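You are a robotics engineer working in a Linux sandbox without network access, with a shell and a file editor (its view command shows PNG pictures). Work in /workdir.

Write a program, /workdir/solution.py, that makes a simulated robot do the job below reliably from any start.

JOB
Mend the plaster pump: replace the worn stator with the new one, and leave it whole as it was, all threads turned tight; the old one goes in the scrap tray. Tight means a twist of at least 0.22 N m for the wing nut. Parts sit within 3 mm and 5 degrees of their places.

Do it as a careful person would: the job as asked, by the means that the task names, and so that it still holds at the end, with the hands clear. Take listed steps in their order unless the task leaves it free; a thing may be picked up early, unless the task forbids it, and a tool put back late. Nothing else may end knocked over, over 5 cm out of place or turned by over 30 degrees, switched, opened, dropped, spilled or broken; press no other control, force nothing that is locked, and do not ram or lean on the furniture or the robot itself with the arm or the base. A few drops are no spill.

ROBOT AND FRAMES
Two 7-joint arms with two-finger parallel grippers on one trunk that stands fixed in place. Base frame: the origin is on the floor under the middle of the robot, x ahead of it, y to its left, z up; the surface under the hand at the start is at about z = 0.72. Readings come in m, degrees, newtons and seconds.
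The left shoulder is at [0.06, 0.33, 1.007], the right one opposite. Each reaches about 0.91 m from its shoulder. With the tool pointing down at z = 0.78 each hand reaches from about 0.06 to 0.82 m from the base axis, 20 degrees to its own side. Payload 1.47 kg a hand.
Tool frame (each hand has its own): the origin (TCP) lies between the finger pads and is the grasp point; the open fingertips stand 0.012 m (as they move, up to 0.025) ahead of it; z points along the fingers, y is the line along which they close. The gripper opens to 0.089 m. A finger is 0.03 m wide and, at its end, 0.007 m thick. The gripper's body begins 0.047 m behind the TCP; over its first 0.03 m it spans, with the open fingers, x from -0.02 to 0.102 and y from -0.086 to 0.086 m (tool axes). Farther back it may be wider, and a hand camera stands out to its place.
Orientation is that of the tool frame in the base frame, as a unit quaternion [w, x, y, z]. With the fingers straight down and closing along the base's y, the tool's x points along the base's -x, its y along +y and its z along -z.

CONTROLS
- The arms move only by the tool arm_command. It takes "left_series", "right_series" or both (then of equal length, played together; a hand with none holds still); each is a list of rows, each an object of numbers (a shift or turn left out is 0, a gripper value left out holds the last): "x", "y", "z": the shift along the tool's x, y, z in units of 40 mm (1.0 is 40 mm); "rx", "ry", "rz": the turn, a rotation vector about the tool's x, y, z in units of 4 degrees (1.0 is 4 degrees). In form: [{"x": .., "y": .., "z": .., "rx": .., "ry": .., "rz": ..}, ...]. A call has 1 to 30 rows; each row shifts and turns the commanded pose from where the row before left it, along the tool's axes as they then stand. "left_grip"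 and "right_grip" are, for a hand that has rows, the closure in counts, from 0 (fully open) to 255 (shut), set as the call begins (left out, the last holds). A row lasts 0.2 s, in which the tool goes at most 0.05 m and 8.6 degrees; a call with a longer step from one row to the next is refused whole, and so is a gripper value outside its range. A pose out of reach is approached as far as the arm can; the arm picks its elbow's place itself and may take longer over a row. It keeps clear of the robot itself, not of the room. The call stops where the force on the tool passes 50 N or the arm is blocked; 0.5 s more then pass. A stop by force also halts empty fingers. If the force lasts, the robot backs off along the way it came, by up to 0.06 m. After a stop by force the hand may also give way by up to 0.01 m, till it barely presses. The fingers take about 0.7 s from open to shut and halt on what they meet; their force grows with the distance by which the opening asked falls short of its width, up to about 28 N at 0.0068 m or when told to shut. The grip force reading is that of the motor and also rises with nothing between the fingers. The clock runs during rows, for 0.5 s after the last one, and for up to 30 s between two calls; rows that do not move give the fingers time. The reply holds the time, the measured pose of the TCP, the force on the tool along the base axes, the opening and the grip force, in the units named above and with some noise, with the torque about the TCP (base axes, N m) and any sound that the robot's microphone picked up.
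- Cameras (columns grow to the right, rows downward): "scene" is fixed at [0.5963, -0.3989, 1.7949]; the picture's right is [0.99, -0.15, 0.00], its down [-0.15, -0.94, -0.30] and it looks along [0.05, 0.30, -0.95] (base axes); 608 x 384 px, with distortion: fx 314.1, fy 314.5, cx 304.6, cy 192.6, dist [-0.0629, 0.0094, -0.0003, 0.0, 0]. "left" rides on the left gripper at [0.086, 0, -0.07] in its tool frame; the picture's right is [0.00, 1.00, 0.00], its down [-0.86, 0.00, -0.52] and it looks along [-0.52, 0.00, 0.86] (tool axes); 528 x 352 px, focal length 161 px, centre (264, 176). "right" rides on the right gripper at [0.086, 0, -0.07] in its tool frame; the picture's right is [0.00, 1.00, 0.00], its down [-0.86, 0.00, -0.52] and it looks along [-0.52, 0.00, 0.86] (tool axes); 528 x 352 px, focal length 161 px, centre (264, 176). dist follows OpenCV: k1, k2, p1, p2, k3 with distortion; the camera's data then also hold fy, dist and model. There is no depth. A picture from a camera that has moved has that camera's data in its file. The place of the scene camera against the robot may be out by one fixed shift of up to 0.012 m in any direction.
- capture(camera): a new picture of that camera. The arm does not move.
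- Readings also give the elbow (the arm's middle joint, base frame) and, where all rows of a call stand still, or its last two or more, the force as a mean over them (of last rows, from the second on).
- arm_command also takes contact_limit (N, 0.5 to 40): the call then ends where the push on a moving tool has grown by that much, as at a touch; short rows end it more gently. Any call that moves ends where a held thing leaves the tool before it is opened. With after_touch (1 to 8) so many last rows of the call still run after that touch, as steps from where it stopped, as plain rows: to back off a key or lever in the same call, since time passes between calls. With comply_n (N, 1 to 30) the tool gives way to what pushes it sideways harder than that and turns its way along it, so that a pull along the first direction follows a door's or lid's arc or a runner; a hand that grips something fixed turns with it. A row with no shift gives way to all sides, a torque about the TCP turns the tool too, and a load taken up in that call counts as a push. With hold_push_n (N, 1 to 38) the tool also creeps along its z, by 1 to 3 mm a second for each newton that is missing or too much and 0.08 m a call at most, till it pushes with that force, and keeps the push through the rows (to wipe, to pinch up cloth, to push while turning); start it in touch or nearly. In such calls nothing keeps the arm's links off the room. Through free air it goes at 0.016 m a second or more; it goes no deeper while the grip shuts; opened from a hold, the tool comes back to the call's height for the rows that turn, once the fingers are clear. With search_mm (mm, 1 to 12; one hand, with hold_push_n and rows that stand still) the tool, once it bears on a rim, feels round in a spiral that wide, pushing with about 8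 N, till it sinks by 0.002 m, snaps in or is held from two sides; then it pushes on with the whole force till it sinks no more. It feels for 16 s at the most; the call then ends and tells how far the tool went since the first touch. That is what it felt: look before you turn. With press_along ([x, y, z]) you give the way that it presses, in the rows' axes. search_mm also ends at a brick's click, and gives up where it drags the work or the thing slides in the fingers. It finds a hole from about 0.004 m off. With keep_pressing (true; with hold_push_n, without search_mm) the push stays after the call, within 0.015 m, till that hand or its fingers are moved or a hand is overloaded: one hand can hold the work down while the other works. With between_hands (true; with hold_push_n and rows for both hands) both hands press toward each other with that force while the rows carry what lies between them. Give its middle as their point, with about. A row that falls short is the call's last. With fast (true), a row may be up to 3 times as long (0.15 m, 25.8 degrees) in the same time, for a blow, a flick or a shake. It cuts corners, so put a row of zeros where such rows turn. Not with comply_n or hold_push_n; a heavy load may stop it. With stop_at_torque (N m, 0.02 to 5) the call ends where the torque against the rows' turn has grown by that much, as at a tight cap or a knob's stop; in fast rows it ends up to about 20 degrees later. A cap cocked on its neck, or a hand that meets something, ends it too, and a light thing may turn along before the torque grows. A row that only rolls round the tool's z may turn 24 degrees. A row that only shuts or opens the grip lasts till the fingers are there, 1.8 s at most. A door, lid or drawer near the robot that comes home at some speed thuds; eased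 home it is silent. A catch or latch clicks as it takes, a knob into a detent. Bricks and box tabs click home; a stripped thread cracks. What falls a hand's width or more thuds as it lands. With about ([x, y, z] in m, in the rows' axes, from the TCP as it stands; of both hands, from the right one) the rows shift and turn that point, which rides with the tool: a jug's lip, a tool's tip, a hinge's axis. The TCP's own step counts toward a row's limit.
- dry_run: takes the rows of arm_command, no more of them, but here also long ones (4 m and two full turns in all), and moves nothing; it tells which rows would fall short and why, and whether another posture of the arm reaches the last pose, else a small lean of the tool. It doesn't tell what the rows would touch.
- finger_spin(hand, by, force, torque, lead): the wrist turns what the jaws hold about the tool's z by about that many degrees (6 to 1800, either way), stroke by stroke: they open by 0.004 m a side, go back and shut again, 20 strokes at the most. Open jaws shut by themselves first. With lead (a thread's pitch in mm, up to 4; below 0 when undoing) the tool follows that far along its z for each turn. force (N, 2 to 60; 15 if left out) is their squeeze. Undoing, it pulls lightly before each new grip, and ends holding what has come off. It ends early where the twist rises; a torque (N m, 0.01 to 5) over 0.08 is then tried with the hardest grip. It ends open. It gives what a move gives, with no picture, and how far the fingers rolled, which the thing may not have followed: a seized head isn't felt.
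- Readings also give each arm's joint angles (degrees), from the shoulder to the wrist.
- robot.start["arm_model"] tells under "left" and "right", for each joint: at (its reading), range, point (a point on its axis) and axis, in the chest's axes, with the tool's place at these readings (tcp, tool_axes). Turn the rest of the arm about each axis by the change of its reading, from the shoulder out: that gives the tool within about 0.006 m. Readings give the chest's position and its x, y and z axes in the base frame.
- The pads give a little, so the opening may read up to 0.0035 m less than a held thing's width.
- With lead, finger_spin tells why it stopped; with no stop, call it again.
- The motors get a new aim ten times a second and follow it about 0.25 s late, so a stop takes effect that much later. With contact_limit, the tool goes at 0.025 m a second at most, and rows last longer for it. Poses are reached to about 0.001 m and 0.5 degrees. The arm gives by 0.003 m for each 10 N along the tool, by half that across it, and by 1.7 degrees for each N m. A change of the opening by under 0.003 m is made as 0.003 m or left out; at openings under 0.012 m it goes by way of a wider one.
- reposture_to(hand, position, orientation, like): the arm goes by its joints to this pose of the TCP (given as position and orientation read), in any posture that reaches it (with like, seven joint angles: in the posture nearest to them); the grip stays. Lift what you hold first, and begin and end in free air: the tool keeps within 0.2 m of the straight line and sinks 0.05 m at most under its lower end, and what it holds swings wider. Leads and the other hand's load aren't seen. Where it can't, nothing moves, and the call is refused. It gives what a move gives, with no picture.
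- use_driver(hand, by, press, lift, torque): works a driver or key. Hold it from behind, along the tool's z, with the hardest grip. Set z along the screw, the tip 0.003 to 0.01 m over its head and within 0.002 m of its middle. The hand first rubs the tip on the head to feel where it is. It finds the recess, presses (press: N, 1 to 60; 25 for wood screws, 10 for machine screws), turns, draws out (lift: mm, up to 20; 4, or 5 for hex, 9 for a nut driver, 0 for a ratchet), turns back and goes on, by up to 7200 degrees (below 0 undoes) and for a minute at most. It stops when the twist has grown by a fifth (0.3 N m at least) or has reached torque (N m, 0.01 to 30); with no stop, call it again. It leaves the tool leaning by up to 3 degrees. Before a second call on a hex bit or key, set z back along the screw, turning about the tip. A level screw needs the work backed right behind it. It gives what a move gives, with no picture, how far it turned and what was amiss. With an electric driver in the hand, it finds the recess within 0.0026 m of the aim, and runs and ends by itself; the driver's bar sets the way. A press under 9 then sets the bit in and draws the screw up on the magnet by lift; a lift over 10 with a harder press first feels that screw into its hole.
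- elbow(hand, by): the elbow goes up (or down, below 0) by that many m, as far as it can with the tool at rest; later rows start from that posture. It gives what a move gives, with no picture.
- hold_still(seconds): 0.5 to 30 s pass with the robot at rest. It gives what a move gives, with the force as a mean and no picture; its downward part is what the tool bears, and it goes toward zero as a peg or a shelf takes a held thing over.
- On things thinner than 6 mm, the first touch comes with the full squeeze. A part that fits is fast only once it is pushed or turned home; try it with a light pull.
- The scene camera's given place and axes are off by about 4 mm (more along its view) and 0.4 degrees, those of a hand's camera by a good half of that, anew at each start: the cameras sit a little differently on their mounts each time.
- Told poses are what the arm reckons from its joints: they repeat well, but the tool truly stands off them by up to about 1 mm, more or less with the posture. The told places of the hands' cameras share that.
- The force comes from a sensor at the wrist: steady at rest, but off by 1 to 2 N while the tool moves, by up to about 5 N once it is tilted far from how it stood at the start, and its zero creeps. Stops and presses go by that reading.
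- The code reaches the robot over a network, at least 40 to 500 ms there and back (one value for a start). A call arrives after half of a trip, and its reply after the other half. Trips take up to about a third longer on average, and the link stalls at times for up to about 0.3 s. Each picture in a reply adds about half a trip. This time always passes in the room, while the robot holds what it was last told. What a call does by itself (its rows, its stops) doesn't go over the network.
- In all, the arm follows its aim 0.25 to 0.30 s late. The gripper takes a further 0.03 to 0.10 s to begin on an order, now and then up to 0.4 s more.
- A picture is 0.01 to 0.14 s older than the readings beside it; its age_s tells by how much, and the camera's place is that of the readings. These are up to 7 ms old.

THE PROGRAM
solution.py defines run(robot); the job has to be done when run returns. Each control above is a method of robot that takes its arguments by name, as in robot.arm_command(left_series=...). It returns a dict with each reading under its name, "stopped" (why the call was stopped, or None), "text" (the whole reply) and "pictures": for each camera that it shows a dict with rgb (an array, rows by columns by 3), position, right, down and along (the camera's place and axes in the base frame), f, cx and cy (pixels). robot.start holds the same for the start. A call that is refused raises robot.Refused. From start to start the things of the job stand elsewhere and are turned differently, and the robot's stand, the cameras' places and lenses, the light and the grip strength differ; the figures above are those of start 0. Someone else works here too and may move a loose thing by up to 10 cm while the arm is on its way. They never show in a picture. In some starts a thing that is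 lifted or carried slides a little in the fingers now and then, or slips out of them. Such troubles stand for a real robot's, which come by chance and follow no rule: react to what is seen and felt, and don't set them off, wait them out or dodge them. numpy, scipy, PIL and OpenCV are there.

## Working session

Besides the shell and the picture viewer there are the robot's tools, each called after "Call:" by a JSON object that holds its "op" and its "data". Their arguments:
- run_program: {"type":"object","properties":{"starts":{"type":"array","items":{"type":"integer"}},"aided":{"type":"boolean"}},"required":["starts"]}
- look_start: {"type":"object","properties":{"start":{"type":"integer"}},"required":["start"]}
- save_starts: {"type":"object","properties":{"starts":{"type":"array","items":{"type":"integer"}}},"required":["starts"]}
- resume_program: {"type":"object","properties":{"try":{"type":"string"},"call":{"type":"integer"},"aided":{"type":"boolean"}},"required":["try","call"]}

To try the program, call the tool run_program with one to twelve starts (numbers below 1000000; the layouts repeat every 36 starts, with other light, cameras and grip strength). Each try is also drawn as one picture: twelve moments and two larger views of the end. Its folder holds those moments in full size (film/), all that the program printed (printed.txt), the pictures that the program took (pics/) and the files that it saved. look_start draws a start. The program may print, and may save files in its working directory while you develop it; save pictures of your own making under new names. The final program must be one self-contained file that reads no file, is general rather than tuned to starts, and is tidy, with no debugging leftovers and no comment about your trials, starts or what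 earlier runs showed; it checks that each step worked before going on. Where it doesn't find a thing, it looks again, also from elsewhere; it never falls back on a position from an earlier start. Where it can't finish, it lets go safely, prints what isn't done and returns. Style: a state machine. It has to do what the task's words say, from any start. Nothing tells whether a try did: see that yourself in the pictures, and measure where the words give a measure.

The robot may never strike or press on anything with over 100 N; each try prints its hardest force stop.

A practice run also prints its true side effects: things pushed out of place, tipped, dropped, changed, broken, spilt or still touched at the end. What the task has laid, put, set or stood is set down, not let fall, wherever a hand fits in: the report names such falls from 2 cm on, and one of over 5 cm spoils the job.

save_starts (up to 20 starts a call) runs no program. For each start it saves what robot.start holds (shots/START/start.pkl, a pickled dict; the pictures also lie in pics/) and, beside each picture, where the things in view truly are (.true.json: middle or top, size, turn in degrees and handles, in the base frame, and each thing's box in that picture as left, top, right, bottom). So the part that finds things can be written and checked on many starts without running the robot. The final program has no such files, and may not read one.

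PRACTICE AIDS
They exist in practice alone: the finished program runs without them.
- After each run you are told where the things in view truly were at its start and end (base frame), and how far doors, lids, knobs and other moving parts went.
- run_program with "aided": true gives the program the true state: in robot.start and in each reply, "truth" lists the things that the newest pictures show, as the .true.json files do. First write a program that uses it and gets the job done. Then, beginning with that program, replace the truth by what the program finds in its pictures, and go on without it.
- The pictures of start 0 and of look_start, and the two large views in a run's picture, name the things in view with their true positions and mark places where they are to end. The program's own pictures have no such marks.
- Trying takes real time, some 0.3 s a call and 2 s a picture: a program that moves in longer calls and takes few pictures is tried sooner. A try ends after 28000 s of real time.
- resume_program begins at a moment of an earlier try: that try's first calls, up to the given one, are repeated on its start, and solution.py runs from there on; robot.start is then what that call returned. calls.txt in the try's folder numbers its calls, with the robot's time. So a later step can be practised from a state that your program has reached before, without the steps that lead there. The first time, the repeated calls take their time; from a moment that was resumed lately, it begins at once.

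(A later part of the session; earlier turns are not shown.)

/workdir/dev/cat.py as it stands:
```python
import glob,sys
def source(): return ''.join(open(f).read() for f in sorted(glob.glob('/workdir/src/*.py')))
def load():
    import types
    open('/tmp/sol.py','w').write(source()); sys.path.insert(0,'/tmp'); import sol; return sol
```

```bash
cd /workdir && cat src/h_site.py
```

```text
# ---------------------------------------------------------------- handling

class Site:
    """The bench with the pump and its parts, and the arm's ways of finding and moving them."""

    HOVER = 0.06

    def __init__(self, arm, pump):
        self.arm, self.pump = arm, pump
        self.tray = self.bench = None
        self.nuts = [Nut(pump * Pose((x, 0, NUT_SEAT - BENCH))) for x in (-ROD_X, ROD_X)]
        self.flange = Flange('flange', OUTLET_FLANGE, pump.lifted(FLANGE_SEAT - BENCH))
        self.worn = Stator('worn stator', WORN_STATOR, pump.lifted(STATOR_SEAT - BENCH))
        self.worn.scrap = True
        self.new = Stator('new stator', NEW_STATOR, self.worn.seat, 'astray')
        self.parts = self.nuts + [self.flange, self.worn, self.new]
        self.failed = []            # tool poses that were tried in vain

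    def at(self, place):
        return next((part for part in self.parts if part.place == place), None)

    def prisms(self, without=None):
        """Everything known to stand on the bench."""
        prisms = FRAME.placed(self.pump) + (TRAY.placed(self.tray) if self.tray else [])
        for part in self.parts:
            if part is not without and part.place not in ('hand', 'astray'):
                prisms += part.kind.shape.placed(part.pose)
        return prisms

    def in_tray(self, part):
        middle = self.tray.inverse()(part.pose(part.kind.middle))
        return abs(middle[:2]).max() < 0.06 and middle[2] < 0.06

    # -- planning

    def rate(self, tools, opening, part):
        """For each tool pose, the room that the hand has on its way down to it, and a merit to choose by."""
        room, merit = np.full((2, len(tools)), -np.inf)
        usable = [i for i, tool in enumerate(tools)
                  if self.arm.reaches(tool) and self.arm.reaches(Pose(at_height(tool.p, 0.98), tool.R))]
        if usable:
            tools, prisms = [tools[i] for i in usable], self.prisms(part)
            fingers, body = (np.array([tool(points) for tool in tools]) for points in hand_points(opening))
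            rooms = [self.bench.room(points + UP * height, prisms) + slack
                     for points, slack in ((fingers, 0.006), (body, 0)) for height in (0, 0.04, 0.08)]
            room[usable] = np.min(rooms + [body[..., 2].min(1) - BENCH], axis=0)
            repeats = [sum(apart(tool.p, other.p) < 0.015 and np.trace(tool.R.T @ other.R) > 2.95
                           for other in self.failed) for tool in tools]
            merit[usable] = (np.minimum(room[usable], 0.02) + 8 * np.minimum(room[usable] - 0.004, 0)
                             - [0.0003 * tool.lean + 0.00003 * abs(self.arm.roll_of(tool)) + 0.02 * count
                                for tool, count in zip(tools, repeats)])
        return room, merit

    @staticmethod
    def opening_for(part):
        return NARROW_OPENING if isinstance(part, Nut) else FULL_OPENING

    def best_grasp(self, part, pose):
        grasps = part.grasps(pose)
        room, merit = self.rate([grasp.tool for grasp in grasps], self.opening_for(part), part)
        index = np.argmax(merit + [grasp.bonus for grasp in grasps])
        return grasps[index] if room[index] > -0.015 else None

    def rest_for(self, part):
        """How to set the held part down: upright, or nearly, if the wrist can lean that far; else as it lay."""
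        for lean in () if part.scrap else (0,) + part.leans:
            tool = turn('x', lean) @ part.in_hand.R.T
            if tool[2, 2] < -0.38 and tool[2, 0] > -0.7 + 0.15 * isinstance(part, Nut):
                return resting(part.kind.shape, turn('x', lean)), True
        return resting(part.kind.shape, part.pose.R), False

    def parking(self, part, rest, upright):
        """A pose for the held part on bare bench near the pump, with room to put it down and take it again."""
        steps = np.arange(-0.3, 0.31, 0.025)
        spots = self.pump(np.array([(x, y, 0) for x in steps for y in steps]))
        spots = [spot for spot in spots[self.bench.footing(spots) > 0.04]
                 if apart(spot, self.arm.shoulder) < 0.66 and apart(spot, self.tray.p) > 0.1]
        poses = [Pose.upright(spot, BENCH, yaw) * rest for spot in spots for yaw in range(0, 360, 30)]
        body = body_points(part.kind.shape)
        points = np.array([pose(body) for pose in poses])
        room, footing = self.bench.room(points, self.prisms()), self.bench.footing(points).min(1)
        keep = np.flatnonzero((room > 0.015) & (footing > 0.015))
        others = [other.pose.p for other in self.parts if other.place == 'bench']
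        hand_room, merit = self.rate([poses[i] * part.in_hand.inverse() for i in keep], self.opening_for(part), part)
        merit += [0.5 * room[i] + 0.2 * min(footing[i], 0.09) - 0.08 * apart(poses[i].p, self.pump.p)
                  + 0.15 * min([0.09] + [apart(poses[i].p, other) for other in others]) for i in keep]
        for index in np.argsort(-merit)[:200]:
            pose = poses[keep[index]]
            grasp = None if upright else self.best_grasp(part, pose)
            if hand_room[index] > 0 and (upright or part.scrap or grasp and grasp.bonus > 0):
                return pose
        raise Trouble(f'there is no room to put the {part.name} down')

    def travel(self, goal):
        """Up, across and down to a pose, crossing as low as leaves room."""
        arm, load, prisms = self.arm, self.at('hand'), self.prisms()
        start = arm.aim
        points = hand = np.concatenate(hand_points(arm.opening))
        if load:
            points = np.r_[hand, load.in_hand(body_points(load.kind.shape))]
        height = max(start.p[2], goal.p[2])
        short = apart(start.p, goal.p) < 0.015 and np.trace(start.R.T @ goal.R) > 2.9
        while True:
            ends = [Pose(at_height(pose.p, height), pose.R) for pose in (start, goal)]
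            swept = np.array([pose(points) for pose in ends[:1] + arm.path(*ends, step=0.015)])
            if short or height > 1.1 or (swept[:, :len(hand), 2].min() > BENCH + STATOR_H + 0.015
                                         and self.bench.room(swept, prisms).min() > 0.018):
                break
            height += 0.01
        step = 0.03 if load else 0.045
        arm.follow(arm.path(start, ends[0], step) + [ends[0]] + arm.path(*ends, step) + [ends[1]]
                   + arm.path(ends[1], goal, step))
        arm.align(goal)

    # -- looking

    def scan(self, point):
        """Three views all round from over a point, or from as near to it as the arm gets."""
        arm = self.arm
        distance = apart(point, arm.shoulder)
        spot = at_height(arm.shoulder + (point - arm.shoulder) * np.clip(distance, 0.25, 0.66) / distance, 0.97)
        way = -1 if arm.roll_of(arm.aim) > 0 else 1
        self.travel(tool_pose(spot, arm.azimuth(spot) - 120 * way))
        arm.jaws(OPEN)
        views = [arm.look()]
        for _ in range(2):
            arm.roll(120 * way)
            views.append(arm.look())
        return views

    def search(self, part, views, near, reach):
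        """The part's pose in these views: on the bench, on the flange, or on or over its own seat."""
        kind, prisms = part.kind, self.prisms(part)
        spots = kind.spots(views, near, reach, BENCH, prisms)
        seats = [part.seat]
        if isinstance(part, Nut):
            spots += [spot for spot in kind.spots(views, self.pump.p, 0.08, NUT_SEAT, prisms)
                      if np.all(abs(self.pump.inverse()(spot)[:2]) < (0.08, 0.04))]
            seats = []
        guesses = [[seat.lifted(height) for height in np.arange(0, 0.031, 0.006)] for seat in seats]
        return kind.search(views, spots, prisms, guesses)

    def find(self, part):
        """Look for a part from over its last place, then from all round the pump."""
        lookouts = [part.pose.p] + list(self.pump([(0, -0.2, 0), (-0.2, 0, 0), (0.2, 0, 0), (0, 0.1, 0),
                                                   (0.3, -0.25, 0), (-0.25, -0.25, 0)]))
        for point in lookouts:
            pose = self.search(part, self.scan(point), point, 0.45)
            if pose and apart(pose.p, point) > 0.15:
                pose = self.search(part, self.scan(pose.p), pose.p, 0.1)
            if pose:
                part.pose = pose
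                return
        raise Trouble(f'the {part.name} is not to be found')

    def measure_load(self):
        """See how the held part sits between the fingers now; a nut is hidden by them."""
        arm, part = self.arm, self.at('hand')
        if not isinstance(part, Nut):
            pose = part.kind.held(arm.look(), arm.pose, arm.pose * part.in_hand)
            if pose:
                part.in_hand = arm.pose.inverse() * pose

    # -- moving parts

    def close_in(self, part):
        """Lower the open fingers round a part, after a last look at a loose one; gives the grasp."""
        arm, grasp = self.arm, self.best_grasp(part, part.pose)
        if not grasp:
            raise Trouble(f'the hand cannot get at the {part.name}')
        tool = grasp.tool
        self.failed.append(tool)
        self.travel(tool.lifted(self.HOVER))
        if part.place != 'pump':
            seen = part.kind.confirm([arm.look()], part.pose, self.prisms(part))
            if not seen:
                part.place = 'astray'
                raise Trouble(f'the {part.name} is not where it was')
            if isinstance(part, Stator) and part.pose.lean < 30:
                seen = Pose(seen.p, part.pose.R)
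            tool, part.pose = seen * part.pose.inverse() * tool, seen
            arm.align(tool.lifted(self.HOVER))
        if arm.move(tool, 0.005, NARROW if isinstance(part, Nut) else OPEN, contact_limit=5):
            if arm.pose.p[2] > tool.p[2] + 0.003:
                raise Trouble(f'the fingers met something on the way to the {part.name}')
            arm.move(arm.aim.lifted(0.002))
        self.failed.pop()
        return grasp

    def pick(self, part):
        """Take a part and raise it a little."""
        self.arm.take(self.close_in(part).width)
        part.hold(self.arm.pose)
        if part is self.flange and self.worn.place == 'pump' and apart(part.pose.p, part.seat.p) < 0.002:
            self.measure_load()
            part.seat = self.arm.pose * part.in_hand
        if self.arm.feel(0.03, 15, 0.005):
            raise Trouble(f'the {part.name} does not come free')

    def let_go(self, part, pose, place):
        """Open the fingers where the part now stands and draw the hand up."""
        self.arm.release()
        part.pose, part.place = pose, place
        self.arm.move(self.arm.aim.lifted(self.HOVER), 0.02)

    def put_down(self, part, pose, place):
        """Carry the held part over a pose and lower it until it bears."""
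        arm = self.arm
        self.failed.append(pose * part.in_hand.inverse())
        self.travel(pose.lifted(0.045) * part.in_hand.inverse())
        self.measure_load()
        tool = pose * part.in_hand.inverse()
        arm.align(tool.lifted(0.025))
        if not arm.feel(-0.035, step=0.002) or arm.pose.p[2] > tool.p[2] + 0.016:
            raise Trouble(f'the {part.name} found no footing')
        self.failed.pop()
        self.let_go(part, pose, place)

    def park(self, part):
        rest, upright = self.rest_for(part)
        pose = self.parking(part, rest, upright)
        self.put_down(part, pose, 'bench' if upright else 'astray')
        if upright:
            part.pose = Pose.upright(pose.p, BENCH, pose.yaw)

    def over_seat(self, part, height):
        """Hold the part straight over its seat; False if the way it is held leaves the hand no room there."""
        yaws = range(0, 360, 15 if isinstance(part, Stator) else 180)
        seats = [part.seat * Pose((0, 0, 0), turn('z', yaw)) for yaw in yaws]
        for spare in (0.012, 0.0):
            self.measure_load()
            tools = [seat * part.in_hand.inverse() for seat in seats]
            room, merit = self.rate(tools, FULL_OPENING, part)
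            index = np.argmax(merit) if spare else index
            if room[index] < 0.002 or tools[index].lean > 35:
                return False
            self.travel(tools[index].lifted(height + spare))
        return True

    def push_home(self, part, height, push, reach_mm):
        """Lower the held part from `height` onto its seat, feeling round wherever it catches, and let go."""
        arm = self.arm
        home = arm.pose.p[2] - height
        for attempt in range(6):
            if attempt % 2:
                arm.wiggle_in(push, reach_mm)
            elif not arm.feel(home - 0.008 - arm.aim.p[2], push, 0.004):
                break
            if abs(arm.pose.p[2] - home) < 0.002:
                return self.let_go(part, part.seat, 'pump')
        raise Trouble(f'the {part.name} does not go home')

    def screw(self, nut, degrees, per_row=22.5, **options):
        """One stroke of up to half a turn, after a fresh grip if the wrist needs it. True if a stop ended it."""
        arm = self.arm
        roll, way = arm.roll_of(arm.aim), math.copysign(1, degrees)
        arm.carried = None
        if way * roll > 45:
            arm.roll(-180 * way, grip=NARROW)
            roll -= 180 * way
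        degrees = way * min(abs(degrees), 100 - way * roll)
        before = heading_of(arm.aim)
        stopped = arm.roll(degrees, PITCH * degrees / 360, SHUT, per_row, **options)
        if abs(arm.opening - WING_THICKNESS) > 0.0025:
            nut.place = 'astray'
            raise Trouble('the fingers missed the wings')
        nut.turned += degrees + wrap(heading_of(arm.aim) - before - degrees)
        nut.pose = Pose.upright(nut.seat.p, NUT_SEAT + PITCH * min(nut.turned, THREAD) / 360, heading_of(arm.aim))
        return stopped
```

```bash
cd /workdir && cat src/i_job.py; cat dev/wrap.py; cat dev/build.py
```

```text
# ---------------------------------------------------------------- the job

class Job:
    """The state machine: each state does one step, checks it and returns the next state."""

    SNUG, TIGHT = 0.12, 0.32        # N m
    MOST_TROUBLES = 20

    def __init__(self, robot):
        self.robot = robot
        self.arms = {hand: Arm(robot, hand) for hand in ('left', 'right')}
        self.arm = self.site = None
        self.views = [View(picture, None if camera == 'scene' else FULL_OPENING)
                      for camera, picture in robot.start['pictures'].items()]

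    def run(self):
        state, troubles = self.find_pump, 0
        while state:
            try:
                state = state()
            except (Trouble, self.robot.Refused) as trouble:
                print(f'{state.__name__}: {trouble}')
                troubles += 1
                if state == self.give_up:
                    return
                state = self.recover if troubles < self.MOST_TROUBLES else self.give_up

    # -- getting to know the place

    def overview(self, arm, point):
        """Three views all round from high over a point."""
        spot = arm.shoulder + (point - arm.shoulder) * min(1.0, 0.56 / apart(point, arm.shoulder))
        arm.home(at_height(spot, 1.07))
        views = [arm.look()]
        for degrees in (-120, 240):
            arm.roll(degrees)
            views.append(arm.look())
        return views

    def find_pump(self):
        for guess in pump_candidates(self.views):
            arm, idle = (self.arms[hand] for hand in ('left', 'right')[::1 if guess.p[1] > 0 else -1])
            idle.stow()
            views = self.overview(arm, guess.p)
            pump = fit_pump(views, guess, arm.mount)
            if pump:
                self.arm, self.views, self.site = arm, views, Site(arm, pump)
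                return self.survey
            arm.mount[:] = 0
        for arm in self.arms.values():
            arm.stow()
        self.views = [View(self.robot.capture(camera='scene')['pictures']['scene'])]
        for arm in self.arms.values():
            self.views += self.overview(arm, np.array([0.55, 0.3 * arm.side, BENCH]))
            arm.stow()
        raise Trouble('the pump was not found')

    def survey(self):
        """Close views of the pump: its exact pose, its wings, and what stands round it."""
        arm, rough = self.arm, self.site.pump
        arm.move(tool_pose(at_height(rough.p, 0.955), arm.azimuth(rough.p) + 120))
        close = [arm.look()]
        for _ in range(2):
            arm.roll(-120)
            close.append(arm.look())
        views = self.views + close
        pump = refine(PUMP, rough, views, mount=arm.mount, reaches=(4, 3, 2.5, 2, 1.5, 1.5))[0]
        site = self.site = Site(arm, pump)
        for nut in site.nuts:
            poses = [nut.seat * Pose((0, 0, 0), turn('z', yaw)) for yaw in range(0, 180, 10)]
            nut.pose = refine(NUT, sweep(NUT, poses, close, 0, 1, site.prisms(nut))[0][1], close, (5,))[0]
        site.tray = find_tray([view.mask(site.prisms()) for view in views], pump.p, 0.35)
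        pose = NEW_STATOR.search(views, NEW_STATOR.spots(views, pump.p, 0.35, BENCH, site.prisms()), site.prisms())
        if pose and pose.lean < 8:
            site.new.pose, site.new.place = Pose.upright(pose(NEW_STATOR.middle), BENCH), 'bench'
        floor = [Prism(rectangle(0.15, 0.16), 0, 0.035, site.tray)] if site.tray else []
        site.bench = Bench(views, pump.p, site.prisms() + floor)
        return self.choose

    def choose(self):
        """The next step, from where the parts are."""
        site = self.site
        if not site.tray:
            return self.locate_tray
        if site.at('astray'):
            return self.retrieve
        if site.worn.place == 'pump':
            if any(nut.place == 'pump' for nut in site.nuts):
                return self.unscrew_nut
            if site.flange.place == 'pump':
                return self.lift_flange
        if site.worn.place != 'tray':
            return self.scrap_stator
        if site.new.place != 'pump':
            return self.fit_stator
        if site.flange.place != 'pump':
            return self.fit_flange
        if any(nut.place == 'pump' and nut.turned > 360 for nut in site.nuts):
            return self.run_nut_down
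        if any(nut.place != 'pump' for nut in site.nuts):
            return self.start_nut
        if not all(nut.tight for nut in site.nuts):
            return self.tighten
        return self.inspect

    def locate_tray(self):
        site = self.site
        for point in site.pump([(-0.2, 0, 0), (0, -0.2, 0), (0.2, 0, 0)]):
            site.tray = find_tray([view.mask(site.prisms()) for view in site.scan(point)], point, 0.35)
            if site.tray:
                return self.choose
        raise Trouble('the scrap tray is not to be found')

    # -- taking the pump apart

    def unscrew_nut(self):
        site, arm = self.site, self.arm
        nut = next(nut for nut in site.nuts if nut.place == 'pump')
        site.close_in(nut)
        limit = nut.turned + 2 * THREAD
        while nut.turned < limit:
            site.screw(nut, 180, 8 if nut.turned < 45 else 22.5)
            if nut.turned > THREAD:
                grasp, arm.carried = arm.aim, arm.opening
                nut.hold(arm.pose)
                if not arm.feel(0.012, step=0.002):
                    site.park(nut)
                    return self.choose
                nut.place = 'pump'
                arm.move(grasp, 0.002)
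        raise Trouble('the nut does not come off')

    def lift_flange(self):
        self.site.pick(self.site.flange)
        self.site.park(self.site.flange)
        return self.choose

    def scrap_stator(self):
        site, arm, worn = self.site, self.arm, self.site.worn
        site.pick(worn)
        rest = site.rest_for(worn)[0]
        for _ in range(3):
            spots = [site.tray((x, y, 0)) for x in (-0.018, 0, 0.018) for y in (-0.018, 0, 0.018)]
            poses = [Pose.upright(spot, TRAY_FLOOR, yaw) * rest for spot in spots for yaw in range(0, 360, 15)]
            merit = site.rate([pose * worn.in_hand.inverse() for pose in poses], FULL_OPENING, worn)[1]
            pose = poses[np.argmax(merit - [0.3 * apart(pose(worn.kind.middle), site.tray.p) for pose in poses])]
            site.travel(pose.lifted(0.1) * worn.in_hand.inverse())
            view = arm.look().mask(FRAME.placed(site.pump) + STATOR.placed(arm.pose * worn.in_hand))
            tray = find_tray([view], site.tray.p, 0.15)
            if not tray or apart(tray.p, site.tray.p) < 0.02:
                break
            site.tray = tray
        site.put_down(worn, pose, 'tray')
        if not WORN_STATOR.confirm([arm.look()], pose, site.prisms(worn)):
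            worn.pose = site.search(worn, site.scan(pose.p), pose.p, 0.3) or pose
            worn.place = 'tray' if site.in_tray(worn) else 'bench'
        return self.choose

    # -- putting it together

    def fit(self, part, height, push, reach_mm):
        self.site.pick(part)
        if self.site.over_seat(part, height):
            self.site.push_home(part, height, push, reach_mm)
        else:
            self.site.park(part)
        return self.choose

    def fit_stator(self):
        return self.fit(self.site.new, 0.105, 8, 5)

    def fit_flange(self):
        return self.fit(self.site.flange, 0.035, 6, 3)

    def start_nut(self):
        """Set a nut on its rod, give it half a turn and pull to feel that the thread has it."""
        site, arm = self.site, self.arm
        nut = next(nut for nut in site.nuts if nut.place != 'pump')
        site.pick(nut)
        if arm.carried > 2 * WING_THICKNESS:
            site.park(nut)
            return self.choose
        rod = at_height(nut.seat.p, ROD_TOP)
        site.travel(tool_pose(rod + UP * (nut.GRIP + 0.022), arm.azimuth(rod) + 90))
        arm.feel(-0.017, 3)
        arm.wiggle_in(6, 4)
        arm.roll(-180, -PITCH / 2, per_row=8, axis=rod)
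        if not arm.feel(0.006, step=0.002):
            raise Trouble('the nut did not take the thread')
        nut.turned = THREAD - 180
        site.let_go(nut, Pose.upright(rod, NUT_SEAT + PITCH * nut.turned / 360, heading_of(arm.aim)), 'pump')
        return self.choose

    def run_nut_down(self):
        """The first nut goes down to its old height, so that the flange stays level; the second till it bears."""
        site, arm = self.site, self.arm
        nut = next(nut for nut in site.nuts if nut.place == 'pump' and nut.turned > 360)
        end = -THREAD / 2 if all(other.place == 'pump' for other in site.nuts) else 1
        site.close_in(nut)
        snags = 0
        while nut.turned > end:
            if site.screw(nut, -180, 22.5 if nut.turned > 500 else 8, stop_at_torque=self.SNUG):
                snags += 1
                if nut.turned < 360:
                    break
                if snags > 4:
                    raise Trouble('the nut runs stiffly')
        site.let_go(nut, nut.pose, 'pump')
        return self.choose

    def tighten(self):
        """Both nuts in turn, twice, since each one's pull bears on the other."""
        site, arm = self.site, self.arm
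        for nut in site.nuts + site.nuts:
            site.close_in(nut)
            zero = arm.twist
            for _ in range(12):
                if site.screw(nut, -50, 2, stop_at_torque=self.TIGHT - 0.04):
                    break
            for _ in range(15):
                site.screw(nut, -3)
                arm.follow([arm.aim] * 2)
                if abs(arm.twist - zero) > self.TIGHT:
                    break
            else:
                raise Trouble('the nut does not get tight')
            print(f'nut tightened to {abs(arm.twist - zero):.2f} N m')
            site.let_go(nut, nut.pose, 'pump')
        for nut in site.nuts:
            nut.tight = True
        return self.choose

    def inspect(self):
        site = self.site
        views = site.scan(site.pump.p)
        for part in site.nuts + [site.flange]:
            fit = part.kind.settle([part.pose], views, 0.003, site.prisms(part), (0, 1, 2, 5))
            if not fit or np.linalg.norm(fit[1].p - part.seat.p) > 0.003:
                print(f'the {part.name} was felt to be home, but the pictures do not confirm it')
        self.arm.stow()
        print('the pump is mended')
        return None

    # -- when things go wrong

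    def recover(self):
        """Get the hand free and empty."""
        if not self.site or not self.site.bench:
            return self.find_pump
        site, arm = self.site, self.arm
        part = site.at('hand')
        if part and not arm.lost_hold:
            arm.feel(0.04, 15, 0.005)
            site.park(part)
            return self.choose
        if part:
            part.pose, part.place = arm.pose * part.in_hand, 'astray'
        arm.release()
        arm.move(arm.aim.lifted(0.04), 0.02)
        return self.choose

    def retrieve(self):
        """Find a part that was dropped or moved; unless it can be used as it lies, stand it on the bench."""
        site = self.site
        part = site.at('astray')
        site.find(part)
        opening = site.worn.place == 'pump'
        if isinstance(part, Nut) and part.stands and apart(part.pose.p, part.seat.p) < 0.003 and opening:
            part.place = 'pump'
        elif part.scrap or part.stands and (part.pose.p[2] < BENCH + 0.003 or not opening):
            part.place = 'bench'
        else:
            site.pick(part)
            site.park(part)
        return self.choose

    def give_up(self):
        site, arm = self.site, self.arm
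        if not site:
            print('not done: the pump was not found')
            return None
        steps = [('worn stator in the tray', site.worn.place == 'tray'), ('new stator fitted', site.new.place == 'pump'),
                 ('flange on', site.flange.place == 'pump'), ('nuts tight', all(nut.tight for nut in site.nuts))]
        print('not done:', ', '.join(step for step, done in steps if not done))
        if site.at('hand') and not arm.lost_hold:
            arm.feel(BENCH - arm.aim.p[2], step=0.005)
        arm.release()
        arm.move(Pose(at_height(arm.aim.p, 1.0), arm.aim.R), 0.02)
        return None


def run(robot):
    Job(robot).run()


# ======== development wrapper ========
import pickle as _pk, time as _time, traceback as _tb, sys as _sys
_real_run = run
DROP = __DROP__; MAXDROP = 4
class _Spy:
    def __init__(s, r):
        s.r = r; s.start = r.start; s.Refused = r.Refused; s.n = 0; s.log = open('log.txt', 'w'); s.pics = 0; s.clock = 0; s.dropped = set(); s.recs = []
    def _who(s):
        f = _sys._getframe(2); names = []
        while f:
            if f.f_code.co_name not in ('run', '_command', 'follow', '<module>', 'call', 'move'): names.append(f.f_code.co_name)
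            if f.f_code.co_name == 'run': break
            f = f.f_back
        return '/'.join(names[::-1])
    def inject(s, name, k, who):
        site = s.job.site
        if not DROP or name != 'arm_command' or not who.endswith('travel') or not site or not site.at('hand') or 'retrieve' in who: return
        key = [x for x in k if x.endswith('_series')][0]; rows = k[key]; part = site.at('hand'); tag = (id(part), site.worn.place == 'tray')
        if len(rows) < 9 or tag in s.dropped or len(s.dropped) >= MAXDROP: return
        rng = np.random.default_rng(int(abs(site.pump.p[0]) * 1e7) % 100000 + s.n)
        if rng.random() > DROP.get(part.name, 0): return
        s.dropped.add(tag); cut = int(rng.integers(2, len(rows) - 2)); g = key[:-6] + 'grip'
        wob = dict(ry=float(rng.uniform(-2, 2)), rx=float(rng.uniform(-1, 1)))
        s.r.arm_command(**{key: rows[:cut] + [wob]})
        s.r.arm_command(**{key: rows[cut:cut + 2], g: 0 if s.opening > 0.03 else 150})
        s.r.arm_command(**{key: [dict(z=-0.3, ry=-wob['ry'], rx=-wob['rx'])]})
        rep = s.r.arm_command(**{key: [{}] * 2, g: 255}); rep = dict(rep, stopped='INJECTED DROP'); print('inject', part.name, cut, len(rows))
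        return rep
    def __getattr__(s, name):
        def call(**k):
            s.n += 1; who = s._who()
            rep = s.inject(name, k, who) or getattr(s.r, name)(**k)
            if name == 'capture':
                s.pics += 1
                pic = {c: dict(p, rgb=cv2.imencode('.png', np.asarray(p['rgb']))[1]) for c, p in rep['pictures'].items()}
                _pk.dump({'pictures': pic, 'truth': rep.get('truth'), 'who': who, 'opening': s.opening, 'site': s.job.site and dict(pump=(s.job.site.pump.p, s.job.site.pump.R), tray=s.job.site.tray and (s.job.site.tray.p, s.job.site.tray.R), parts=[(p.place, p.pose.p, p.pose.R, p.in_hand and (p.in_hand.p, p.in_hand.R)) for p in s.job.site.parts]), 'mount': s.job.arms.get(k['camera'], s.job.arms['left']).mount.copy()}, open('p%03d.pkl' % s.n, 'wb'))
                print(s.n, who, 'PIC', file=s.log)
            else:
                h = k.get('hand') or ('left' if 'left_series' in k else 'right')
                if h + '_position' in rep:
                    s.clock = rep['clock']; s.opening = rep[h + '_opening']
                    w, x, y, z = rep[h + '_orientation']; P = Pose(rep[h + '_position'], Rotation.from_quat([x, y, z, w]).as_matrix())
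                    ex = [l for l in rep['text'].split('\n') if l and not l.startswith(('clock', 'left_', 'right_', 'chest', 'stopped')) and 'allow a turn' not in l]
                    print(s.n, 't%.0f' % s.clock, who, 'r%d' % len(k.get(h + '_series', [])), rep[h + '_position'], 'h%.1f l%.0f' % (wrap(heading_of(P)), P.lean), 'F', rep[h + '_ft_force'], 'T%.2f' % rep[h + '_torque'][2], 'o%.4f' % s.opening,
                          'J', [round(j) for j in rep[h + '_joint angles']], (rep.get('stopped') or '')[:170], ex or '', file=s.log)
                    s.recs.append((s.n, s.clock, who, P.p, P.R, s.opening, rep.get('truth')))
            T = {}
            for t in rep.get('truth') or []:
                if t['name'] in ('wing nut', 'outlet flange', 'worn stator', 'new stator', 'worm scrap'): T.setdefault(t['name'][:5], []).append((t.get('centre') or t.get('top'), t.get('yaw'), t.get('tilt')))
            ch = {k2: v for k2, v in T.items() if s.T.get(k2) != v}; s.T.update(T)
            if ch: print('      #', ch, file=s.log)
            s.log.flush()
            return rep
        return call
def run(robot):
    spy = _Spy(robot); spy.T = {}; spy.opening = 0.0888; t0 = _time.time()
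    _pk.dump(robot.start, open('start.pkl', 'wb'))
    job = spy.job = Job(spy)
    import builtins
    def say(*a):
        builtins.print('[%d t%.0f]' % (spy.n, spy.clock), *a); builtins.print('!!!', *a, file=spy.log)
    globals()['print'] = lambda *a, **k: builtins.print(*a, **k) if k else say(*a)
    try:
        job.run()
    except Exception:
        builtins.print(_tb.format_exc()[-900:])
    _pk.dump(spy.recs, open('recs.pkl', 'wb'))
    builtins.print('calls', spy.n, 'pics', spy.pics, 'clock', spy.clock, 'real %.0f' % (_time.time() - t0))
import sys; sys.path.insert(0,'/workdir/dev')
import cat
s=cat.source()
if len(sys.argv)>1: s+=open('/workdir/dev/wrap.py').read().replace('__DROP__',sys.argv[2] if len(sys.argv)>2 else '{}')
open('/workdir/solution.py','w').write(s); compile(s,'solution.py','exec'); print(len(s.split('\n')),'lines')
```

```bash
cd /workdir && python3 dev/build.py dev && nproc && free -g | head -2 && df -h . | tail -1 && cat dev/lg.sh && cat dev/ev.py && cat dev/rl.py && cat dev/sub.py
```

```text
1549 lines
2
               total        used        free      shared  buff/cache   available
Mem:               3           0           3           0           0           3
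/dev/vda        252G  1.8G   80G   3% /
#!/bin/bash
# lg.sh run from to
awk -v a=$2 -v b=$3 '/^[0-9]/{n=$1} n>=a&&n<=b' /workdir/runs/$1/log.txt | sed -E 's/stopped in row ([0-9]+) \([a-z]+ hand\): (.{25}).*/STOP\1 \2/; s/hover_over/ho/; s/close_in/ci/; s/travel/tr/; s/, /,/g' | if [ -z "$4" ]; then sed 's/J \[[^]]*\]//'; else cat; fi | cut -c1-230
import pickle,sys,glob,numpy as np
for d in sorted(glob.glob(f'/workdir/runs/{sys.argv[1]}_*')):
    try: recs=pickle.load(open(d+'/recs.pkl','rb'))
    except Exception: continue
    last={}; held={}; out=[]
    for n,t,who,p,R,op,T in recs:
        for x in T or []:
            name=x['name']; c=np.array(x.get('centre') or x.get('top'))
            if name=='scrap tray': continue
            loc=R.T@(c-p); near=np.linalg.norm(loc)<0.07
            if name in('wing nut','wall box'):
                if name=='wing nut' and near and 0.003<op<0.006 and 'screw' not in who.split('/')[1:] :
                    if 'nut' in held and n-held['nut'][0]<4 and np.abs(loc-held['nut'][1]).max()>0.0025: out.append(f'{n} {who[-25:]} SLIDE nut {np.round((loc-held["nut"][1])*1e3)} tilt {x["tilt"]}')
                    held['nut']=(n,loc)
                elif not near:
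                    L=last.setdefault(name,[])
                    if L and min(np.linalg.norm(c-q) for q in L)>0.01 and name=='wing nut' and n>3: out.append(f'{n} {who[-25:]} nut seen at {c} tilt {x["tilt"]}')
                if name=='wing nut': last.setdefault(name,[]).append(c)
                continue
            grip=near and op<0.066 and op>0.04 and name in('outlet flange','worn stator','new stator') and 'nut' not in who.split('/')[0] and 'tighten' not in who
            if grip:
                if name in held and n-held[name][0]<4 and np.abs(loc-held[name][1]).max()>0.0025 and 'take' not in who: out.append(f'{n} {who[-25:]} SLIDE {name} {np.round((loc-held[name][1])*1e3)} tilt {x["tilt"]}')
                held[name]=(n,loc)
            elif name in last and np.linalg.norm(c-last[name][1])>0.006 and not (near and name in held and n-held[name][0]<4): out.append(f'{last[name][0]}-{n} {who[-30:]} MOVED {name} {last[name][1]}->{c} tilt {x.get("tilt")}')
            last[name]=(n,c)
    print(d.split('/')[-1],*out[:int(sys.argv[2]) if len(sys.argv)>2 else 6],sep='\n   ')
import sys; sys.path.insert(0,'/workdir/dev')
from t_fit import *
def pv(run,n,mount=True):
    r=pickle.load(open(f'/workdir/runs/{run}/p{n:03d}.pkl','rb')); c,p=list(r['pictures'].items())[0]; p=dict(p,rgb=cv2.imdecode(p['rgb'],1))
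    op=r['opening']+(0.012 if 'measure' in r['who'] else 0)
    v=S.View(p,None if c=='scene' else op,r['mount'] if mount and c!='scene' else None); v.truth=r['truth']; v.who=r['who']; return v
def bgr(v): return v.rgb[:,:,::-1].astype(np.uint8)
def tru(v,name): return [t for t in v.truth if t['name']==name]
def sub(f,a,b):
    f='/workdir/src/'+f
    s=open(f).read(); assert s.count(a)==1,(f,a,s.count(a)); open(f,'w').write(s.replace(a,b))
```

Call:
{"op": "run_program", "data": {"starts": [0,1,3,4,5,7,8,9], "aided": true}}

```text
start 0: the program ran to its end; ended at 790 s after 323 calls; force stops 0; side effects: none; picture: runs/018_start0/film.png
truly, at the start (base frame, m): new stator middle [0.683, -0.327, 0.77], turned -128.0 degrees; outlet flange middle [0.658, -0.141, 0.869], turned -45.0 degrees; wing nut middle [0.617, -0.1, 0.867], turned -45.0 degrees; wing nut middle [0.699, -0.182, 0.867], turned -45.0 degrees; worn stator middle [0.658, -0.141, 0.796], turned -45.0 degrees; worm scrap top [0.427, -0.076, 0.724], turned -58.0 degrees
truly, at the end (base frame, m): new stator middle [0.657, -0.141, 0.796], turned -113.0 degrees; outlet flange middle [0.658, -0.142, 0.869], turned -45.0 degrees; wing nut middle [0.617, -0.1, 0.867], turned 72.0 degrees; wing nut middle [0.699, -0.182, 0.867], turned 66.0 degrees; worn stator middle [0.424, -0.078, 0.774], turned 15.0 degrees; worm scrap top [0.427, -0.076, 0.724], turned -58.0 degrees; caulking gun trigger middle [0.405, 0.616, 0.845], turned to -0.0 degrees (shut 0.0, open 24.0)
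truly, parts that move: caulking gun trigger turns from 0 (shut) to 24 (open) degrees: -0 at the start, -0 to -0 on the way, -0 at the end
[271 t710] nut tightened to 0.34 N m
[290 t738] nut tightened to 0.40 N m
[299 t752] nut tightened to 0.34 N m
[310 t769] nut tightened to 0.36 N m
[323 t790] the pump is mended
calls 323 pics 22 clock 789.9 real 1369

start 1: the program ran to its end; ended at 795 s after 346 calls; force stops 0; side effects: none; picture: runs/018_start1/film.png
truly, at the start (base frame, m): new stator middle [0.843, -0.153, 0.77], turned 152.0 degrees; outlet flange middle [0.658, -0.212, 0.869], turned -45.0 degrees; wing nut middle [0.617, -0.171, 0.867], turned -45.0 degrees; wing nut middle [0.699, -0.253, 0.867], turned -45.0 degrees; worn stator middle [0.658, -0.212, 0.796], turned -45.0 degrees; worm scrap top [0.496, -0.067, 0.724], turned -51.0 degrees; scrap tray middle [0.496, -0.067, 0.737], turned -51.0 degrees
truly, at the end (base frame, m): new stator middle [0.659, -0.213, 0.796], turned 68.0 degrees; outlet flange middle [0.659, -0.212, 0.869], turned -45.0 degrees; wing nut middle [0.617, -0.171, 0.867], turned 61.0 degrees; wing nut middle [0.699, -0.253, 0.867], turned 64.0 degrees; worn stator middle [0.494, -0.064, 0.774], turned 15.0 degrees; worm scrap top [0.496, -0.067, 0.724], turned -51.0 degrees; caulking gun trigger middle [0.405, 0.545, 0.845], turned to -0.0 degrees (shut 0.0, open 24.0); caulking gun middle [0.465, 0.521, 0.846], turned -45.0 degrees
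truly, parts that move: caulking gun trigger turns from 0 (shut) to 24 (open) degrees: -0 at the start, -0 to -0 on the way, -0 at the end
[135 t328] fit_stator: the part slipped out of the fingers
[294 t716] nut tightened to 0.35 N m
[315 t747] nut tightened to 0.41 N m
[324 t760] nut tightened to 0.47 N m
[333 t774] nut tightened to 0.40 N m
[346 t795] the pump is mended
calls 346 pics 27 clock 795.0 real 1425

start 3: the program ran to its end; ended at 751 s after 322 calls; force stops 0; side effects: none; picture: runs/018_start3/film.png
truly, at the start (base frame, m): new stator middle [0.611, 0.058, 0.77], turned 16.0 degrees; outlet flange middle [0.615, 0.215, 0.869], turned 0.0 degrees; wing nut middle [0.557, 0.215, 0.867], turned 0.0 degrees; wing nut middle [0.673, 0.215, 0.867], turned 0.0 degrees; worn stator middle [0.615, 0.215, 0.796], turned 0.0 degrees; worm scrap top [0.409, 0.141, 0.724], turned -9.0 degrees; scrap tray middle [0.409, 0.141, 0.737], turned -9.0 degrees
truly, at the end (base frame, m): new stator middle [0.615, 0.215, 0.796], turned 30.0 degrees; outlet flange middle [0.615, 0.215, 0.869], turned 0.0 degrees; wing nut middle [0.557, 0.215, 0.867], turned 29.0 degrees; wing nut middle [0.673, 0.215, 0.867], turned 52.0 degrees; worn stator middle [0.407, 0.143, 0.774], turned -15.0 degrees; worm scrap top [0.409, 0.141, 0.724], turned -9.0 degrees
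[278 t687] nut tightened to 0.46 N m
[289 t703] nut tightened to 0.37 N m
[298 t717] nut tightened to 0.55 N m
[309 t733] nut tightened to 0.38 N m
[322 t751] the pump is mended
calls 322 pics 22 clock 750.8 real 1325

start 4: the program ran to its end; ended at 715 s after 318 calls; force stops 0; side effects: none; picture: runs/018_start4/film.png
truly, at the start (base frame, m): new stator middle [0.805, -0.195, 0.77], turned -66.0 degrees; outlet flange middle [0.658, -0.141, 0.869], turned -45.0 degrees; wing nut middle [0.617, -0.1, 0.867], turned -45.0 degrees; wing nut middle [0.699, -0.182, 0.867], turned -45.0 degrees; worn stator middle [0.658, -0.141, 0.796], turned -45.0 degrees; worm scrap top [0.494, -0.013, 0.724], turned -20.0 degrees; scrap tray middle [0.494, -0.013, 0.737], turned -20.0 degrees
truly, at the end (base frame, m): new stator middle [0.658, -0.14, 0.796], turned -126.0 degrees; outlet flange middle [0.658, -0.141, 0.869], turned -45.0 degrees; wing nut middle [0.617, -0.1, 0.867], turned 71.0 degrees; wing nut middle [0.699, -0.182, 0.867], turned 71.0 degrees; worn stator middle [0.49, -0.01, 0.774], turned 15.0 degrees; worm scrap top [0.494, -0.013, 0.724], turned -20.0 degrees; caulking gun trigger middle [0.405, 0.616, 0.845], turned to -0.0 degrees (shut 0.0, open 24.0)
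truly, parts that move: caulking gun trigger turns from 0 (shut) to 24 (open) degrees: -0 at the start, -0 to -0 on the way, -0 at the end
[272 t647] nut tightened to 0.35 N m
[283 t663] nut tightened to 0.34 N m
[292 t677] nut tightened to 0.35 N m
[305 t696] nut tightened to 0.36 N m
[318 t715] the pump is mended
calls 318 pics 22 clock 714.9 real 1339

start 5: the program ran to its end; ended at 925 s after 410 calls; force stops 0; side effects: none; picture: runs/018_start5/film.png
truly, at the start (base frame, m): new stator middle [0.637, -0.359, 0.77], turned 125.0 degrees; outlet flange middle [0.658, -0.141, 0.869], turned -45.0 degrees; wing nut middle [0.617, -0.1, 0.867], turned -45.0 degrees; wing nut middle [0.699, -0.182, 0.867], turned -45.0 degrees; worn stator middle [0.658, -0.141, 0.796], turned -45.0 degrees; worm scrap top [0.615, 0.089, 0.724], turned -18.0 degrees
truly, at the end (base frame, m): new stator middle [0.658, -0.141, 0.796], turned 141.0 degrees; outlet flange middle [0.656, -0.141, 0.869], turned -45.0 degrees; wing nut middle [0.617, -0.1, 0.867], turned 64.0 degrees; wing nut middle [0.699, -0.182, 0.867], turned 72.0 degrees; worn stator middle [0.614, 0.095, 0.774], turned 15.0 degrees; worm scrap top [0.615, 0.089, 0.724], turned -18.0 degrees; caulking gun trigger middle [0.405, 0.616, 0.845], turned to -0.0 degrees (shut 0.0, open 24.0)
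truly, parts that move: caulking gun trigger turns from 0 (shut) to 24 (open) degrees: -0 at the start, -0 to -0 on the way, -0 at the end
[169 t421] fit_flange: the flange does not go home
[210 t492] start_nut: the part slipped out of the fingers
[230 t517] retrieve: the hand cannot get at the wing nut
[362 t853] nut tightened to 0.34 N m
[379 t878] nut tightened to 0.40 N m
[388 t892] nut tightened to 0.62 N m
[397 t906] nut tightened to 0.42 N m
[410 t925] the pump is mended
calls 410 pics 39 clock 925.3 real 1647

start 7: the program ran to its end; ended at 742 s after 324 calls; force stops 0; side effects: none; picture: runs/018_start7/film.png
truly, at the start (base frame, m): new stator middle [0.775, -0.245, 0.77], turned 56.0 degrees; outlet flange middle [0.658, -0.141, 0.869], turned -45.0 degrees; wing nut middle [0.617, -0.1, 0.867], turned -45.0 degrees; wing nut middle [0.699, -0.182, 0.867], turned -45.0 degrees; worn stator middle [0.658, -0.141, 0.796], turned -45.0 degrees; worm scrap top [0.539, 0.061, 0.724], turned -43.0 degrees; scrap tray middle [0.539, 0.061, 0.737], turned -43.0 degrees
truly, at the end (base frame, m): new stator middle [0.657, -0.14, 0.796], turned 26.0 degrees; outlet flange middle [0.658, -0.141, 0.869], turned -45.0 degrees; wing nut middle [0.617, -0.1, 0.867], turned 72.0 degrees; wing nut middle [0.699, -0.182, 0.867], turned 72.0 degrees; worn stator middle [0.537, 0.062, 0.774], turned 30.0 degrees; worm scrap top [0.539, 0.061, 0.724], turned -43.0 degrees; caulking gun trigger middle [0.405, 0.616, 0.845], turned to -0.0 degrees (shut 0.0, open 24.0)
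truly, parts that move: caulking gun trigger turns from 0 (shut) to 24 (open) degrees: -0 at the start, -0 to -0 on the way, -0 at the end
[278 t674] nut tightened to 0.35 N m
[293 t696] nut tightened to 0.35 N m
[302 t710] nut tightened to 0.47 N m
[311 t723] nut tightened to 0.38 N m
[324 t742] the pump is mended
calls 324 pics 22 clock 741.9 real 1304

start 8: the program ran to its end; ended at 835 s after 403 calls; force stops 0; side effects: none; picture: runs/018_start8/film.png
truly, at the start (base frame, m): new stator middle [0.712, 0.465, 0.77], turned -153.0 degrees; outlet flange middle [0.565, 0.415, 0.869], turned 0.0 degrees; wing nut middle [0.507, 0.415, 0.867], turned 0.0 degrees; wing nut middle [0.623, 0.415, 0.867], turned 0.0 degrees; worn stator middle [0.565, 0.415, 0.796], turned 0.0 degrees; worm scrap top [0.342, 0.299, 0.724], turned -13.0 degrees; scrap tray middle [0.342, 0.299, 0.737], turned -13.0 degrees
truly, at the end (base frame, m): new stator middle [0.566, 0.415, 0.796], turned -138.0 degrees; outlet flange middle [0.565, 0.414, 0.869], turned 0.0 degrees; wing nut middle [0.507, 0.415, 0.867], turned 52.0 degrees; wing nut middle [0.623, 0.415, 0.867], turned 73.0 degrees; worn stator middle [0.337, 0.299, 0.774], turned -15.0 degrees; worm scrap top [0.342, 0.299, 0.724], turned -13.0 degrees
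truly, parts that move: caulking gun trigger turns from 0 (shut) to 24 (open) degrees: -0 at the start, -0 to -0 on the way, -0 at the end
[112 t284] scrap_stator: the part slipped out of the fingers
[194 t404] start_nut: the part slipped out of the fingers
[361 t776] nut tightened to 0.47 N m
[372 t792] nut tightened to 0.34 N m
[381 t804] nut tightened to 0.48 N m
[390 t817] nut tightened to 0.37 N m
[403 t835] the pump is mended
calls 403 pics 45 clock 835.0 real 1493

start 9: the program ran to its end; ended at 773 s after 323 calls; force stops 0; side effects: none; picture: runs/018_start9/film.png
truly, at the start (base frame, m): new stator middle [0.644, -0.305, 0.77], turned -59.0 degrees; outlet flange middle [0.658, -0.141, 0.869], turned -45.0 degrees; wing nut middle [0.617, -0.1, 0.867], turned -45.0 degrees; wing nut middle [0.699, -0.182, 0.867], turned -45.0 degrees; worn stator middle [0.658, -0.141, 0.796], turned -45.0 degrees; worm scrap top [0.567, 0.05, 0.724], turned -64.0 degrees
truly, at the end (base frame, m): new stator middle [0.659, -0.141, 0.796], turned -44.0 degrees; outlet flange middle [0.658, -0.142, 0.869], turned -46.0 degrees; wing nut middle [0.617, -0.1, 0.867], turned 67.0 degrees; wing nut middle [0.699, -0.182, 0.867], turned 69.0 degrees; worn stator middle [0.564, 0.051, 0.774], turned 15.0 degrees; worm scrap top [0.567, 0.05, 0.724], turned -64.0 degrees; caulking gun trigger middle [0.405, 0.616, 0.845], turned to -0.0 degrees (shut 0.0, open 24.0)
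truly, parts that move: caulking gun trigger turns from 0 (shut) to 24 (open) degrees: -0 at the start, -0 to -0 on the way, -0 at the end
[273 t694] nut tightened to 0.34 N m
[290 t721] nut tightened to 0.33 N m
[299 t735] nut tightened to 0.43 N m
[310 t753] nut tightened to 0.49 N m
[323 t773] the pump is mended
calls 323 pics 22 clock 772.9 real 1326
```

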